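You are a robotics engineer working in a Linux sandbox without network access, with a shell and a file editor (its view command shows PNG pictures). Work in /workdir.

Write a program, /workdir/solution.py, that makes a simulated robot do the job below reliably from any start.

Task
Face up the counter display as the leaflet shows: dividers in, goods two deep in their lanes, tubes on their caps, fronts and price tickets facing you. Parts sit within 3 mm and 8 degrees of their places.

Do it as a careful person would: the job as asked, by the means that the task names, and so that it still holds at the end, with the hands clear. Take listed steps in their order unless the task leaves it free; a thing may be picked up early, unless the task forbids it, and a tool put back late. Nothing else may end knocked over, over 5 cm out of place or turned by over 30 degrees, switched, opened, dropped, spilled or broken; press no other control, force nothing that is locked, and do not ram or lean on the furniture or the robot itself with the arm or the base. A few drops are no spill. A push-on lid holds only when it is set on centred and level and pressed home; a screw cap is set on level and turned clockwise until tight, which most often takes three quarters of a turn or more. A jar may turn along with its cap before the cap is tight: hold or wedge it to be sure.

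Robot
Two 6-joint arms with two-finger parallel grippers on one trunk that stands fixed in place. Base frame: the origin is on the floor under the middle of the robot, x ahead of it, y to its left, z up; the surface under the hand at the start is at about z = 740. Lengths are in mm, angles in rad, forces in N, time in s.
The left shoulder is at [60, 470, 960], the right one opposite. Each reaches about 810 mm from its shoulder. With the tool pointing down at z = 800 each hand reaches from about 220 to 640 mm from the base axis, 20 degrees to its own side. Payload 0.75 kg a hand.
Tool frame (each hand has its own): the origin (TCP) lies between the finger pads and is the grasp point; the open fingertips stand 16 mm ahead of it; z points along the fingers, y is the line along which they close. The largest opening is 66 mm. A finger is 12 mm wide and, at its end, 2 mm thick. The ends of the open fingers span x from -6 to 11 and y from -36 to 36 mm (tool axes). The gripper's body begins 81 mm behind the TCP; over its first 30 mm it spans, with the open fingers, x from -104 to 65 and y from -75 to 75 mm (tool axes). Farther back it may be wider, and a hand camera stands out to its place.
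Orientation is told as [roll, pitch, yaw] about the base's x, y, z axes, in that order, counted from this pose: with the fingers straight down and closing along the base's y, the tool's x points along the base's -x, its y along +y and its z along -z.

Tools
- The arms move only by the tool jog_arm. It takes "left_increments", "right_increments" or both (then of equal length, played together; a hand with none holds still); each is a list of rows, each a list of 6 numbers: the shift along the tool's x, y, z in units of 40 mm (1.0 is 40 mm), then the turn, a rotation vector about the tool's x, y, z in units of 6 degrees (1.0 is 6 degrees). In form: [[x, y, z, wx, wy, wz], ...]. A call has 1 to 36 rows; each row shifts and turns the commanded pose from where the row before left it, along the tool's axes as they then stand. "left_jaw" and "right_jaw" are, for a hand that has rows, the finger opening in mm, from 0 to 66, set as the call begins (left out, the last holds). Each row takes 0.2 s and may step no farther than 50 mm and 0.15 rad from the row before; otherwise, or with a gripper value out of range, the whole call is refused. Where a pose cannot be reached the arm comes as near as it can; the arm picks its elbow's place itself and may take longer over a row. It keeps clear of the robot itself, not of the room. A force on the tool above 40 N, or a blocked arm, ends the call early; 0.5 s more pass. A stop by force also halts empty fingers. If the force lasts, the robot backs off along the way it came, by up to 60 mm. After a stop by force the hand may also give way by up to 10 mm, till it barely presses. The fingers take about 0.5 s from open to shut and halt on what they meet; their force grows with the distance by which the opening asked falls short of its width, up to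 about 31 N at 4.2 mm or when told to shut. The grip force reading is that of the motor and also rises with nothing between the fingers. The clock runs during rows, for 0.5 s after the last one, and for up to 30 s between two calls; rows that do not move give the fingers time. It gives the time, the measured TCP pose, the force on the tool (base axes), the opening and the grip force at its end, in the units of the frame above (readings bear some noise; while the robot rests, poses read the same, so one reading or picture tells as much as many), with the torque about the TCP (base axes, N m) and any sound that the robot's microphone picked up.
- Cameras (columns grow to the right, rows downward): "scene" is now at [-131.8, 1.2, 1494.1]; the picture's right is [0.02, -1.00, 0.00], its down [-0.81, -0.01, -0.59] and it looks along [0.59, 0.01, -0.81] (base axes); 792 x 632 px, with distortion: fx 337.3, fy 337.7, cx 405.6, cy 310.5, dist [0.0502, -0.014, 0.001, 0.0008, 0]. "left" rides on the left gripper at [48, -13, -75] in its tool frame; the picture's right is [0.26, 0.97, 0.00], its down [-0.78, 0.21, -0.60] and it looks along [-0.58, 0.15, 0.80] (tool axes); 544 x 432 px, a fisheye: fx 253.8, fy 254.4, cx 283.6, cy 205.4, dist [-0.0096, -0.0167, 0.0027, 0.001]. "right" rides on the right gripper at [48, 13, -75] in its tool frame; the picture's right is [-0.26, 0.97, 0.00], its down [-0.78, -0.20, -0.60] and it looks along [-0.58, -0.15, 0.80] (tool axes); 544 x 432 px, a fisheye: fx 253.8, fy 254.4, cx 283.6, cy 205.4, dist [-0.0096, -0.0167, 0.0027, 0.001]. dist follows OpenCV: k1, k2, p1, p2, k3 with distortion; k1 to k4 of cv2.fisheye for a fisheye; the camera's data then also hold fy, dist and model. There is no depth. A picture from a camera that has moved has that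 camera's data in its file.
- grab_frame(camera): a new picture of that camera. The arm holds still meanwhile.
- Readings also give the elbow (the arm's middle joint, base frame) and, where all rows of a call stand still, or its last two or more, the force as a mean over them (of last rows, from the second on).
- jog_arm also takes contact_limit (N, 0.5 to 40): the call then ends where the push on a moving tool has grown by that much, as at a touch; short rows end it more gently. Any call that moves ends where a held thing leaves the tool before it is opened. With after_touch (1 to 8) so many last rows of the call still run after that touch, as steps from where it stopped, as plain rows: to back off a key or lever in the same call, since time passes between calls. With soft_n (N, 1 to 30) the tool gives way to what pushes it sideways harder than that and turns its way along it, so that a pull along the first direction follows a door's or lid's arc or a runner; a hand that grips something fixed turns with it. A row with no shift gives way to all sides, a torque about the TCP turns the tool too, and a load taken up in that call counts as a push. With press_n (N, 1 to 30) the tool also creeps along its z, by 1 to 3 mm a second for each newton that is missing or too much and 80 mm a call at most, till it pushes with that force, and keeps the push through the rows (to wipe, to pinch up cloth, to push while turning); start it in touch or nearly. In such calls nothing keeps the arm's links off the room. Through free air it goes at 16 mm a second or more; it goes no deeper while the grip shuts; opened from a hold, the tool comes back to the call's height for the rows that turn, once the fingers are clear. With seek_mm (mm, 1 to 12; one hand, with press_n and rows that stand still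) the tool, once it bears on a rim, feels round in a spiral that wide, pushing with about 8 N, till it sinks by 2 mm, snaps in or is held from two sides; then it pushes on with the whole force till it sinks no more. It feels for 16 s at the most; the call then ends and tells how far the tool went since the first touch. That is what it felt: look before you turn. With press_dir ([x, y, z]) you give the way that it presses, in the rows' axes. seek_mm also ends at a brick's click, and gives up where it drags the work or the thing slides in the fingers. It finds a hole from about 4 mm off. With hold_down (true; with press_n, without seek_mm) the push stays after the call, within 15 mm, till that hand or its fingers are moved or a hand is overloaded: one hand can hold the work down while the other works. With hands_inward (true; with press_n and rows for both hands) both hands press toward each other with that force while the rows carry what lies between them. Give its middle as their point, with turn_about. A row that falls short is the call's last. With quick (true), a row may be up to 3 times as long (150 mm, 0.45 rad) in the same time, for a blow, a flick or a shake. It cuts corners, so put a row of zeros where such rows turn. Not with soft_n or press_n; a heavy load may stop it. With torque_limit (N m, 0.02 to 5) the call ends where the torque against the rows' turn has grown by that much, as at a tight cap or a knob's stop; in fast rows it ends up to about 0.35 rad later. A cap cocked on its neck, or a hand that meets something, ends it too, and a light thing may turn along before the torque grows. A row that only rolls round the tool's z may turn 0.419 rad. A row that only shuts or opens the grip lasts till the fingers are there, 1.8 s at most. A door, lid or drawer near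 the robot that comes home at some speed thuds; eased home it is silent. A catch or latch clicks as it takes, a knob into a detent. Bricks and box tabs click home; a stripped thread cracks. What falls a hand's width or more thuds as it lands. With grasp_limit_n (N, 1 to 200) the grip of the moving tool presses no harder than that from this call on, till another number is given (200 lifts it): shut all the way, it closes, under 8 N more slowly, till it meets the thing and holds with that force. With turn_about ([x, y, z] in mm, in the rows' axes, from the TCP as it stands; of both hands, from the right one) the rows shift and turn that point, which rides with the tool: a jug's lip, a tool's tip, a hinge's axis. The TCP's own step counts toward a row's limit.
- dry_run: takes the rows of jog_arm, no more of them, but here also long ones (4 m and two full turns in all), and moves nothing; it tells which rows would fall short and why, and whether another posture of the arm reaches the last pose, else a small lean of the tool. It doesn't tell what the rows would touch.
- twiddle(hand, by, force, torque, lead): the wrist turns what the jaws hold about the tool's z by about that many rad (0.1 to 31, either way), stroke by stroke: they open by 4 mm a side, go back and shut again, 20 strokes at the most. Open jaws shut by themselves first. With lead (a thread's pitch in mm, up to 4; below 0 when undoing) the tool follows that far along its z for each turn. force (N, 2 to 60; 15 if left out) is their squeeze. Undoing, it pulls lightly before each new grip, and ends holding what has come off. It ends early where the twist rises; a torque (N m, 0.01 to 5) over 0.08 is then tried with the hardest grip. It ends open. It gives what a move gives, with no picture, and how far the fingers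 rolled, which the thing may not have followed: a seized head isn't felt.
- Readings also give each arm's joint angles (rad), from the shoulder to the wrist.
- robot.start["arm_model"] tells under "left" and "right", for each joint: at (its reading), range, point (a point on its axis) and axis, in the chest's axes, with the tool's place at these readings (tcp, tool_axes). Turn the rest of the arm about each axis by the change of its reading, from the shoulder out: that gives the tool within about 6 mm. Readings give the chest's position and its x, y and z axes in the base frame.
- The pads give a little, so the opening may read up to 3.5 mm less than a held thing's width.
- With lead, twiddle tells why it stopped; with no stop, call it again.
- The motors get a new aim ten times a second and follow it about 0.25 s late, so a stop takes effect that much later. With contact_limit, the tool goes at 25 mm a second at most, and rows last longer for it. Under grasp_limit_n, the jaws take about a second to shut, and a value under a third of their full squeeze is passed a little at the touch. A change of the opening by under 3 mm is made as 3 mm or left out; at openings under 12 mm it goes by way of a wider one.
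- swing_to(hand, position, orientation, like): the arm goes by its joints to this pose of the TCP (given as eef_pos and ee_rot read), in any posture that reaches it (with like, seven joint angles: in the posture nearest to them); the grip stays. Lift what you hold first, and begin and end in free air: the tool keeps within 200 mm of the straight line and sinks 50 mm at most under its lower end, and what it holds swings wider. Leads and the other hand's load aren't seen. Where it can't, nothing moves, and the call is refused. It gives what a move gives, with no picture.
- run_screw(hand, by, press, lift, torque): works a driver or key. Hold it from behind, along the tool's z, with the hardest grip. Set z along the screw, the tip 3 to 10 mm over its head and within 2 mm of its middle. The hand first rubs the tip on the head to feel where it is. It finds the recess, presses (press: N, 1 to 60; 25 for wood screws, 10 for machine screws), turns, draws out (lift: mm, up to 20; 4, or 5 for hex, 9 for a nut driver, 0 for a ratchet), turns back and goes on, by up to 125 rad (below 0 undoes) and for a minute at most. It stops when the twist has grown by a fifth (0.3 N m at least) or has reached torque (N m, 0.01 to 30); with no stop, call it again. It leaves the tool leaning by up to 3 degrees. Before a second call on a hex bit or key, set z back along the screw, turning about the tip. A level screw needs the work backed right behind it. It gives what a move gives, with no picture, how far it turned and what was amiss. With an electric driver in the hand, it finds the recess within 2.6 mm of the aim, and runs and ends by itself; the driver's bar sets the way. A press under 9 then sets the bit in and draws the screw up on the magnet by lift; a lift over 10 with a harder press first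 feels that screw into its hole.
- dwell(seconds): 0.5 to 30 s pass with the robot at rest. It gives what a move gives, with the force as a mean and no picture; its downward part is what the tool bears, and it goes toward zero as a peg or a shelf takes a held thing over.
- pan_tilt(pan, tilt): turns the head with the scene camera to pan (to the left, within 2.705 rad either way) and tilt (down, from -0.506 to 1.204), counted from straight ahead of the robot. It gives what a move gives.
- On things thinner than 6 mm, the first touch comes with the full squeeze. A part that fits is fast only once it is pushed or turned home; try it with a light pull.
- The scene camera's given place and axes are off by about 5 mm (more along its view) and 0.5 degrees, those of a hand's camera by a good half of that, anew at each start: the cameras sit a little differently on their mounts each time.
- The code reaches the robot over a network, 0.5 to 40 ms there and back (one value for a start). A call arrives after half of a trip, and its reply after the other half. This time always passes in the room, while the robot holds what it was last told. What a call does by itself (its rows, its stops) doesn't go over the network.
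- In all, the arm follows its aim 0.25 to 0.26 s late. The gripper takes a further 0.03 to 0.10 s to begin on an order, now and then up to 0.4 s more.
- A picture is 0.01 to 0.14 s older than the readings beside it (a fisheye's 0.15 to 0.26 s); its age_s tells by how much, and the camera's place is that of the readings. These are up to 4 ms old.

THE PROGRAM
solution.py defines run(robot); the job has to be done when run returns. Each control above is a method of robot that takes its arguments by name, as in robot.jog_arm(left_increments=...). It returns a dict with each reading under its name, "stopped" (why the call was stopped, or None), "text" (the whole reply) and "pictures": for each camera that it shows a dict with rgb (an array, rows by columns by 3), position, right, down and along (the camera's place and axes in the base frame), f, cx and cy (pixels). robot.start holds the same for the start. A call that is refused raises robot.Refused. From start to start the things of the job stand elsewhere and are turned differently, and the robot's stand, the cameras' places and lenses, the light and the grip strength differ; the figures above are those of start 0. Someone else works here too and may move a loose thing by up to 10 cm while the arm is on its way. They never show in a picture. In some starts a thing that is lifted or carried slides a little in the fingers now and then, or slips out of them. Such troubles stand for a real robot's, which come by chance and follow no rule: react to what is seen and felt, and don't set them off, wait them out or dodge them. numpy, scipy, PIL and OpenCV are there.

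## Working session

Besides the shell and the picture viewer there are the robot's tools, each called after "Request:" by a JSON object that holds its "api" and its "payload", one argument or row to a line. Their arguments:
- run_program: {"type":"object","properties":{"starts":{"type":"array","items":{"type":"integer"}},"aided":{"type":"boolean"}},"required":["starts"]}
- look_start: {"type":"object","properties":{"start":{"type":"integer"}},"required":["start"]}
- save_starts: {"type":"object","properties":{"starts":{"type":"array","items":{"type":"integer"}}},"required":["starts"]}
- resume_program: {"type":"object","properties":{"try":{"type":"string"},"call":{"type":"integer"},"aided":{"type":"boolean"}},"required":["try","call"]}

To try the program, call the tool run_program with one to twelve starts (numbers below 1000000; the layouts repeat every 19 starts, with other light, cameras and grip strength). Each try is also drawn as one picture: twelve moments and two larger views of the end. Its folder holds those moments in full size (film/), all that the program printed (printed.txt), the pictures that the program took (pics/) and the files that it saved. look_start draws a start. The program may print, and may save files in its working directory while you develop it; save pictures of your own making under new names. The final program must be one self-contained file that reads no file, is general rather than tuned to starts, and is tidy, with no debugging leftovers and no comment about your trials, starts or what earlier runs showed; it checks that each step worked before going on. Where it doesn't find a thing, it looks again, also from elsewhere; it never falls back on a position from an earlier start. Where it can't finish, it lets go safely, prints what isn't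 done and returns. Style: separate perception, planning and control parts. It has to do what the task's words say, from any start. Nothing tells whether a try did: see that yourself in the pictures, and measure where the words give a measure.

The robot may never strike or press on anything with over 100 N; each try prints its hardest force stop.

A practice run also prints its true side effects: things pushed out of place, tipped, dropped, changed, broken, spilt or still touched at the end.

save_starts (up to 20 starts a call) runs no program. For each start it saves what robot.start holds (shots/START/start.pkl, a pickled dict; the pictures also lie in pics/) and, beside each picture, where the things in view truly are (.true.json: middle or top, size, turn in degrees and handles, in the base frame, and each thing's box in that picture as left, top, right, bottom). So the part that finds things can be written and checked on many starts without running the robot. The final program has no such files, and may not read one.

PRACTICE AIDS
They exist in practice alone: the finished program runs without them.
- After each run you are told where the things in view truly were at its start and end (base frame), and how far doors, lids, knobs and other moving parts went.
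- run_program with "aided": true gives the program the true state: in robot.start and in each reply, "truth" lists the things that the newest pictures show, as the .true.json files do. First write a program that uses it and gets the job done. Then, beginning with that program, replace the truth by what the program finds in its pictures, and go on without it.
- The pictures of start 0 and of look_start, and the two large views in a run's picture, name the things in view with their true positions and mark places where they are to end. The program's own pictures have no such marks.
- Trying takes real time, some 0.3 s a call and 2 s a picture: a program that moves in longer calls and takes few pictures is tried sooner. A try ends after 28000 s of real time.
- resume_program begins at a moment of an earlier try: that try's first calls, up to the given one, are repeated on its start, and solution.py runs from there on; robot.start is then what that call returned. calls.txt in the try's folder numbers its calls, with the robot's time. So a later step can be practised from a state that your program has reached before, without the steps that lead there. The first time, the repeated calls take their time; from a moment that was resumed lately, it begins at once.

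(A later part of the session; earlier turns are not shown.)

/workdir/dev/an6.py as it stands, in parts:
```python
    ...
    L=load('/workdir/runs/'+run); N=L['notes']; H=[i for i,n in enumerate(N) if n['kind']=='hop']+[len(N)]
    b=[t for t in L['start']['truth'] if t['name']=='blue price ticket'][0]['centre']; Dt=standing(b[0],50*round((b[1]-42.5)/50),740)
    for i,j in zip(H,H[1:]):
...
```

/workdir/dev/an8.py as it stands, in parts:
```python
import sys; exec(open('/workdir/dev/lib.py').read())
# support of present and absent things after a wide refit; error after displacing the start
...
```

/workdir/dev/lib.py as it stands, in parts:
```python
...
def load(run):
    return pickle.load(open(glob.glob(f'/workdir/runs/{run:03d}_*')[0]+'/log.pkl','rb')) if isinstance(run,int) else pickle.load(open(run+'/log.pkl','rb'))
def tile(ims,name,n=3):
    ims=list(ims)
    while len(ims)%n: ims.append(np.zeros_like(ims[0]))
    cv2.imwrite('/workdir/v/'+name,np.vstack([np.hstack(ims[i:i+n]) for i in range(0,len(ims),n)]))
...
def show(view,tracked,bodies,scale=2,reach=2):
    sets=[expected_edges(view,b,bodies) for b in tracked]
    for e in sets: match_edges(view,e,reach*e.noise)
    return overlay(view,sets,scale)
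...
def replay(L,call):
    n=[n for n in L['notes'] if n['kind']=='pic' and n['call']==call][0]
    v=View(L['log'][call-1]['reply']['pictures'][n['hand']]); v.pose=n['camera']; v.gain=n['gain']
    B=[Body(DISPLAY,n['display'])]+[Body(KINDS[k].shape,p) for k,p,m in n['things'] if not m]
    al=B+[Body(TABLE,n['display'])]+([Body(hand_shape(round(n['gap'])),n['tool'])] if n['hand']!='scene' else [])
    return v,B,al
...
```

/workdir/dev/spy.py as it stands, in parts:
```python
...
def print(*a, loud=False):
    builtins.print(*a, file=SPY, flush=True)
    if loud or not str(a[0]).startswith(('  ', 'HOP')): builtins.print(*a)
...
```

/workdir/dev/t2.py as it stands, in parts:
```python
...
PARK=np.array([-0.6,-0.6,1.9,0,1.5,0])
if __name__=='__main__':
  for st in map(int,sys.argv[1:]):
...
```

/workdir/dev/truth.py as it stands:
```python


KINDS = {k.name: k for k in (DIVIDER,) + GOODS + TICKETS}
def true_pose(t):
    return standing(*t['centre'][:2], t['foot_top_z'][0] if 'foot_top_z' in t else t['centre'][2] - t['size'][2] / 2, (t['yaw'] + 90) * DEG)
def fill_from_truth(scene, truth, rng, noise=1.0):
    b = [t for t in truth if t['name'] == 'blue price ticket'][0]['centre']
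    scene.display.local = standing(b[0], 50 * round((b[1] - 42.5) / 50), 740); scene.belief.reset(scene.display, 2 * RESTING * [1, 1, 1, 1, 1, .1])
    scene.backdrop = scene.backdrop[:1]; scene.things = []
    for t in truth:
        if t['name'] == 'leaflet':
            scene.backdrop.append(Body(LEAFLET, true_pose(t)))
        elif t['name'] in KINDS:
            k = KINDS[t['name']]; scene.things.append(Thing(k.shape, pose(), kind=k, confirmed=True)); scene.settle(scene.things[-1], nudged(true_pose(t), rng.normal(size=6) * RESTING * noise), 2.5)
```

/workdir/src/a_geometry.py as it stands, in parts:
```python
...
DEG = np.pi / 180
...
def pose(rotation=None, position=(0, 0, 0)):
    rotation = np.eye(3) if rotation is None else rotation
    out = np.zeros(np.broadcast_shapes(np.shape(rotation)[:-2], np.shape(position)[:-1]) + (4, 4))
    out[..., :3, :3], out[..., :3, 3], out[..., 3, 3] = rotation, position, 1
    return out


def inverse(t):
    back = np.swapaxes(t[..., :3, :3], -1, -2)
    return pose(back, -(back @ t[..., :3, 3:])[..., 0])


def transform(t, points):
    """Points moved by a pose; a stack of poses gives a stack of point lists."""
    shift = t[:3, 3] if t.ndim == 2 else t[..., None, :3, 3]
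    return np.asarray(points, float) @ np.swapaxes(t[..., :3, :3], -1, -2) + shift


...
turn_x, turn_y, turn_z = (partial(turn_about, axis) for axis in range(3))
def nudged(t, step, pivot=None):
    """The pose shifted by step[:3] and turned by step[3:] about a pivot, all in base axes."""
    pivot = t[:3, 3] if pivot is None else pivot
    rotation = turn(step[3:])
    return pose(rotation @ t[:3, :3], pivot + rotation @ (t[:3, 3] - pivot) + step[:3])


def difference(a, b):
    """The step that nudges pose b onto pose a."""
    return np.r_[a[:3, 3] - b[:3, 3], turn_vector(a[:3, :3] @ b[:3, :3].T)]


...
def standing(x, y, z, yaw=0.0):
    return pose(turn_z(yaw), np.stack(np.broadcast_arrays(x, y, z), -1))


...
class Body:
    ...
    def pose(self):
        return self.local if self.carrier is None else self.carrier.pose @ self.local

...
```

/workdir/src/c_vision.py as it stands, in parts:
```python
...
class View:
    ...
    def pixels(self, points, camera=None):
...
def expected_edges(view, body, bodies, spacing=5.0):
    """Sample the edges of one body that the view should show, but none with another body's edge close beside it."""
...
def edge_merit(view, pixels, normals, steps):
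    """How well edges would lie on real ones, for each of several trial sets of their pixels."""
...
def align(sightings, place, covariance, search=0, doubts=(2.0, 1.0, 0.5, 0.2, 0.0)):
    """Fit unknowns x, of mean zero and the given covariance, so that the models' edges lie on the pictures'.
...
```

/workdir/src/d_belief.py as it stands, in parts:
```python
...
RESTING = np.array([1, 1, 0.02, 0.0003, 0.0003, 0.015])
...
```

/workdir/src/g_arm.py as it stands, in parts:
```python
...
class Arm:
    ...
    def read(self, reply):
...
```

```bash
cd /workdir/dev; cat > post.py <<'EOF'
exec(open('/workdir/dev/lib.py').read()); import sys,re
def post_cases(runs,want='tube'):
    """(run, name, [(view, body, bodies)...], true pose) for the pictures after each release"""
    out=[]
    for run in runs:
        L=load('/workdir/runs/'+run); N=L['notes']; H=[i for i,n in enumerate(N) if n['kind']=='hop']+[len(N)]
        b=[t for t in L['start']['truth'] if t['name']=='blue price ticket'][0]['centre']; Dt=standing(b[0],50*round((b[1]-42.5)/50),740)
        for i,j in zip(H,H[1:]):
            tx=N[i]['text']; name=tx[:19].split('[')[0].strip()
            if want not in name or 'spot' in tx: continue
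            P=[n for n in N[i+1:j] if n['kind']=='pic' and n['hand']!='scene']
            if not P: continue
            h=P[0]['hand']; c0,c1=N[i]['call'],N[j]['call'] if j<len(N) else len(L['log'])
            jaws=[c+1 for c in range(c0,c1) if h+'_jaw' in L['log'][c]['kw']]
            post=[n for n in P if len(jaws)>2 and n['call']>jaws[2]][:2]
            if len(post)<2: continue
            k=min([k for k,t in enumerate(post[0]['things']) if t[0]==name],key=lambda k:np.linalg.norm(post[0]['things'][k][1][:3,3]-post[0]['tool'][:3,3]))
            tr=min([t for t in L['log'][post[1]['call']-1]['reply']['truth'] if t['name']==name],key=lambda t:np.linalg.norm(t['centre'][:2]-post[1]['things'][k][1][:2,3]))
            T=inverse(Dt)@true_pose(tr)@pose(None,(1.4*('tube' in name),0,0)); T[2,3]=30; views=[]
            for n in post:
                v,B,al=replay(L,n['call']); b=[b for b in B if np.array_equal(b.local,n['things'][k][1])][0]; b.local=B[0].pose@T; views.append((v,b,al))
            out.append((run[-1]+':%d'%c0+' '+re.search(r'h *\d+ tilt *\d+ az *\d+',tx).group(0),name,views,T))
    return out
EOF
python - <<'EOF'
exec(open('/workdir/dev/post.py').read())
C=post_cases(['017_start%d'%s for s in (0,2,5)]); print(len(C)); pickle.dump([c[0] for c in C],open('/tmp/x.pkl','wb'))
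ims=[]
for c in [C[i] for i in (0,2,8,9,10,11,14,17,19,20)]:
    v,b,al=c[2][0]; im=show(v,[b],al,3); px=v.pixels(transform(b.pose,b.shape.points))*3; m=(v.pixels(transform(b.pose,(0,0,55)))*3).astype(int)
    im=cv2.copyMakeBorder(im,400,400,400,400,0)[m[1]+400-330:m[1]+400+170,m[0]+400-150:m[0]+400+150].copy(); cv2.putText(im,c[0],(3,14),0,.5,(0,255,255),1); ims.append(im)
tile(ims,'a.png',5)
EOF
```

```text
27
```

View /workdir/v/a.png

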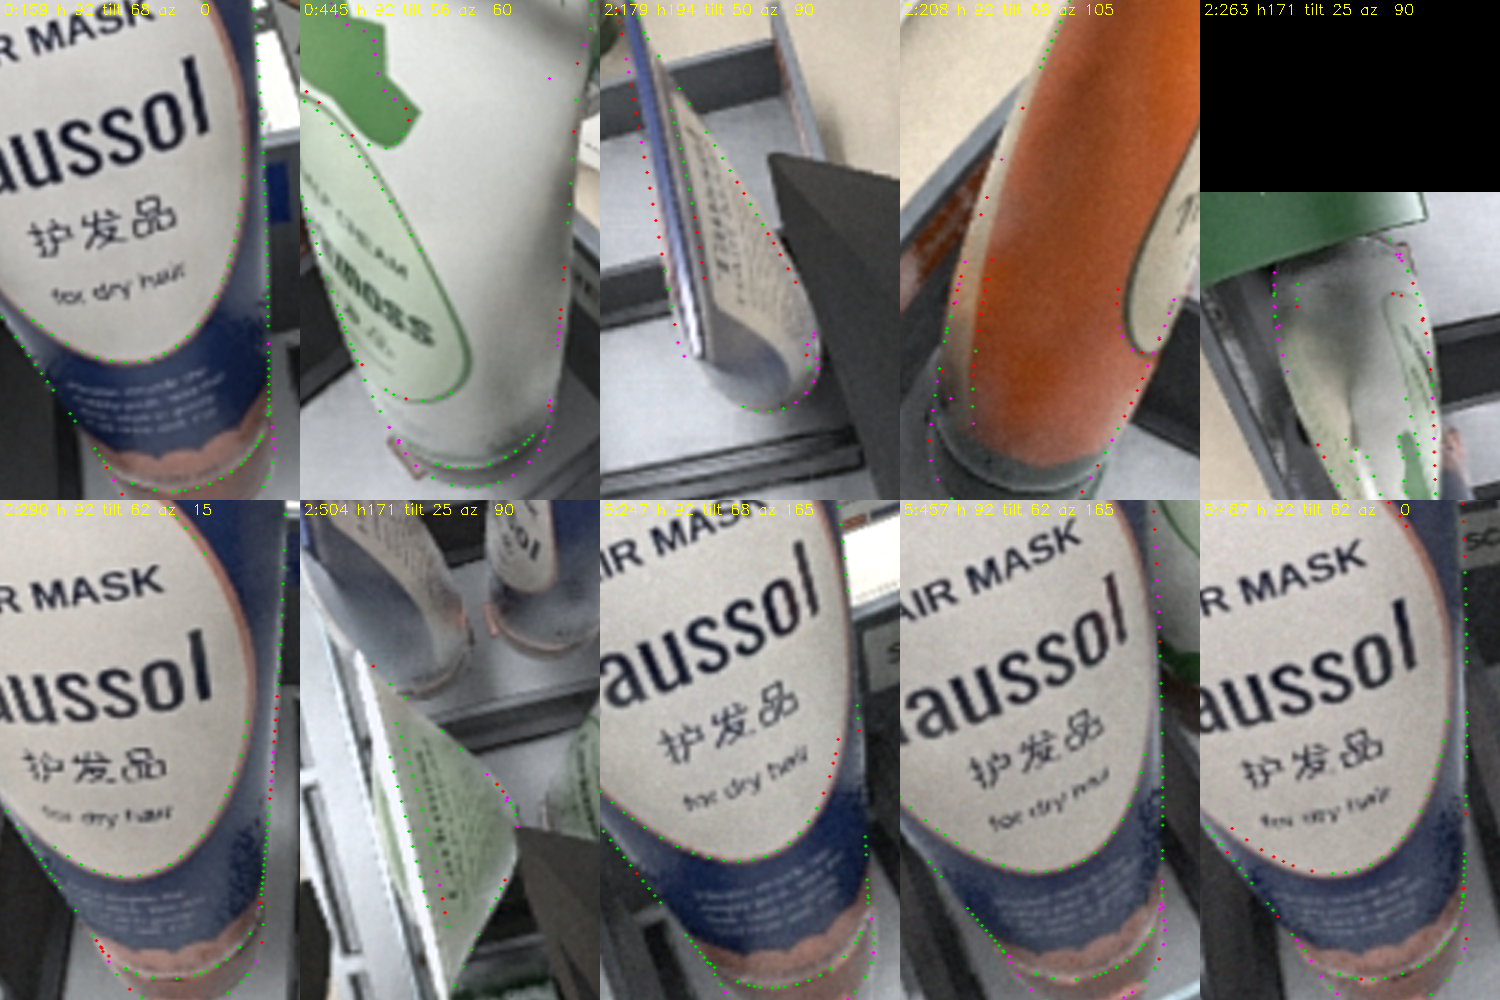

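```bash
cd /workdir/dev; cat > an9.py <<'EOF'
exec(open('/workdir/dev/post.py').read())
C=post_cases(['017_start%d'%s for s in (0,2,5)]); rng=np.random.default_rng(0)
def run(c,use,e0,wide):
    T=c[3]; V=[c[2][i] for i in use]
    def put(L):
        for v,b,al in V: b.local=al[0].pose@L
    L=nudged(T,e0); put(L)
    if wide:
        mixes=np.random.default_rng(0).uniform(-1,1,(3000,6))*[wide,wide,0,0,0,.012*wide]; P=pose(turn_z(mixes[:,5])@L[:3,:3],L[:3,3]+mixes[:,:3]); m=0
        for v,b,al in V:
            e=expected_edges(v,b,al); k=slice(None,None,1+len(e.points)//200)
            m=m+edge_merit(v,v.pixels(transform(al[0].pose@P,e.points[k])),e.normals[k],e.steps[k])
        L=P[np.argmax(m)]
    out=[]
    def place(x): out[:]=[nudged(L,x)]; put(out[0])
    f=align([(v,[b],al) for v,b,al in V],place,np.diag((2*RESTING)**2))
    d=difference(out[0],T); return np.r_[d[:2],d[5]/DEG,np.mean(list(f.support.values()))]
if __name__=='__main__':
  E=[[np.r_[rng.uniform(-5,5,2),0,0,0,rng.uniform(-.05,.05)] for _ in range(2)] for c in C]
  for use,wide,sc in (((0,1),0,0),((0,1),0,1),((0,1),9,1),((1,),9,1),((0,),9,1)):
    R=np.array([[run(c,use,e*sc,wide) for e in es[:1+sc]] for c,es in zip(C,E)]); n=np.linalg.norm(R[...,:2],axis=-1)
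    print(use,wide,sc,'mean',R.mean((0,1)),'std',R.std((0,1)),'pct',np.percentile(n,[50,75,90,100]),'worst',[(C[i][0],C[i][1][0],R[i,n[i].argmax()]) for i in np.argsort(-n.max(1))[:2]])
EOF
time python an9.py
```

```text
(0, 1) 0 0 mean [ 0.03 -0.11 -0.48  0.69] std [0.47 0.37 0.66 0.11] pct [0.4  0.77 0.91 1.38] worst [('2:179 h194 tilt 50 az  90', 'n', array([ 1.  , -0.95,  0.33,  0.7 ])), ('5:704 h184 tilt 86 az  90', 'o', array([ 1.05,  0.16, -0.77,  0.64]))]
(0, 1) 0 1 mean [ 0.06 -0.03 -0.34  0.68] std [0.57 0.97 0.94 0.11] pct [0.58 0.87 1.26 5.2 ] worst [('0:188 h 92 tilt 62 az 105', 'o', array([-1.31,  5.04,  0.26,  0.51])), ('5:704 h184 tilt 86 az  90', 'o', array([ 1.67, -2.62,  0.76,  0.54]))]
(0, 1) 9 1 mean [ 0.01 -0.14 -0.57  0.69] std [0.5  0.38 0.81 0.11] pct [0.45 0.82 0.98 1.37] worst [('2:179 h194 tilt 50 az  90', 'n', array([ 1.  , -0.93,  0.67,  0.73])), ('0:188 h 92 tilt 62 az 105', 'o', array([-1.15, -0.14, -1.31,  0.44]))]
(1,) 9 1 mean [ 0.06 -0.2  -0.41  0.71] std [0.5  0.45 0.85 0.1 ] pct [0.5  0.89 1.04 1.64] worst [('5:678 h184 tilt 86 az  90', 'o', array([ 0.14, -1.63, -1.36,  0.72])), ('2:179 h194 tilt 50 az  90', 'n', array([ 1.03, -0.89,  1.07,  0.64]))]
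(0,) 9 1 mean [-0.01 -0.1  -0.24  0.66] std [0.48 0.49 1.16 0.12] pct [0.46 0.84 0.98 2.1 ] worst [('2:179 h194 tilt 50 az  90', 'n', array([ 1.  , -1.85,  0.36,  0.7 ])), ('0:188 h 92 tilt 62 az 105', 'o', array([-1.51,  0.06, -2.27,  0.4 ]))]
real	0m45.330s
user	1m28.763s
sys	0m0.420s
```

```bash
cd /workdir && grep -h "holds" runs/017_start*/spy.txt | awk '{print $5,$3}' | tr -d ')' | sort -n | awk '{a[$1]=a[$1]" "$2} END{for(k in a) print k":"a[k]}' | sort -n; grep -n "scene.bodies\|\.bodies(" src/*.py | cut -c1-170; grep -A12 "HOP #532" runs/017_start2/spy.txt | cut -c1-170 | sed 's/  */ /g'
```

```text
3.8: 2.7 2.7 2.7 2.7 2.8 2.8 2.8 2.9 2.9 2.9 2.9 2.9 2.9 2.9 3.0 3.0 3.0 3.0
5.0: 4.0
6.0: 2.2 4.2 4.3 4.8 5.9 6.2 6.8 7.2 7.3 7.3 7.4 7.4 7.6 7.8 7.8 8.1 8.2 9.4
32.8: 34.7
36.7: 37.4 37.6
39.3: 38.7 38.9 39.2 39.4 39.4 39.6 39.8
44.0: 42.5 42.9
49.3: 47.8
49.7: 47.6 48.0
50.0: 48.3 48.3 48.4 48.4 48.4 48.4 48.4 48.4 48.4 48.5 48.5 48.8 48.8
52.2: 49.8
52.7: 50.6 50.9 51.1
53.7: 51.9 52.1 52.3
54.2: 52.5
src/d_belief.py:208:        bodies = self.bodies() + [sense.body, *others]
src/d_finder.py:46:        found = Search(view).against(scene.bodies()).locate(LEAFLET, spots, np.linspace(-0.45, 0.45, 15), 20)
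src/d_finder.py:51:        align([(view, [leaflet], scene.bodies() + [leaflet])], place, np.diag((12 * RESTING * [1, 1, 1, 1, 1, 0.3]) ** 2))
src/d_finder.py:68:                around = scene.bodies(but=[thing]) + [sense.body, *others]
src/f_plans.py:216:            bodies = self.scene.bodies(but=(thing, *ignored))
src/f_plans.py:232:        bodies = self.scene.bodies(but=[thing])
src/f_plans.py:280:        thing, bodies = hop.thing, self.scene.bodies(but=[hop.thing])
src/f_plans.py:290:        mover, options = Mover(model, self.scene.bodies(but=[thing]), gap), []
src/h_rig.py:32:        mover = Mover(arm.model, self.scene.bodies(but=[thing]), arm.gap, *((thing.kind.cloud, thing.local) if thing else ()))
HOP #532 t=1065 blue price ticket [ 360. -112.] -> slot 2 ( 82 40 0) r h 56 tilt 0 az 90 lift 30 tw 0 lean 18 cost 26.1
 #536 r d 0.9/0.1 [D85 *bpt79] err 1.7 -4.7 -0.7 yaw 0.0 tilt 0/0.1 at -0.3 42.3 3.3 1.0s
 #538 r d 0.4/0.1 [D97 *bpt75] err 2.0 -4.1 -1.6 yaw -0.2 tilt 0/0.6 at 0.2 42.7 2.4 1.5s
 #544 r d 0.3/0.1 [D85 *bpt46] err 1.7 -3.8 -0.8 yaw -0.4 tilt 0/0.7 at 3.2 43.0 83.2 in hand 0.5 -0.1 0.2| -0.0 0.1 -0.1 0.9s
 holds: gap 4.0 (width 5.0) grip 21.9
 #546 r d 0.6/0.1 [D66 *bpt59] err 3.0 -4.5 -0.4 yaw -0.4 tilt 18/18.2 at 67.7 39.6 105.6 in hand 0.4 -0.1 0.2| -0.0 0.1 -0.1 1.8s
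 #548 r d 0.5/0.1 [D77 *bpt29] err 2.0 -4.3 -1.0 yaw -0.5 tilt 18/18.2 at 83.4 38.8 42.0 in hand 0.4 -0.1 0.2| -0.0 0.1 -0.1 1.5s
 #553 r d 0.4/0.1 [D78 *bpt52] err 2.0 -4.4 -1.6 yaw -0.0 tilt 18/17.9 at 82.3 40.8 32.3 in hand 0.4 -0.1 0.2| -0.0 0.1 -0.1 0.9s
 #556 r d 0.9/0.2 [D79 *bpt40] err 2.7 -3.6 -1.1 yaw 0.1 tilt 18/18.2 at 83.0 40.6 23.8 in hand 0.4 -0.2 0.3| -0.0 0.1 -0.1 0.8s
 #559 r d 0.2/0.0 [D86 *bpt77] err 2.3 -5.0 -0.7 yaw 0.1 tilt 0/0.3 at 82.4 40.2 17.0 1.0s
 #561 r d 0.5/0.1 [D77 *bpt95] err 2.3 -5.0 -0.8 yaw 0.1 tilt 0/0.2 at 82.4 40.3 16.8 1.8s
 #563 r d 0.4/0.0 [D84 *bpt98 wt18] err 2.4 -4.9 -0.9 yaw 0.0 tilt 0/0.2 at 82.5 40.4 16.7 1.9s
 PLACED: off 1.7 mm 0.5 deg
```

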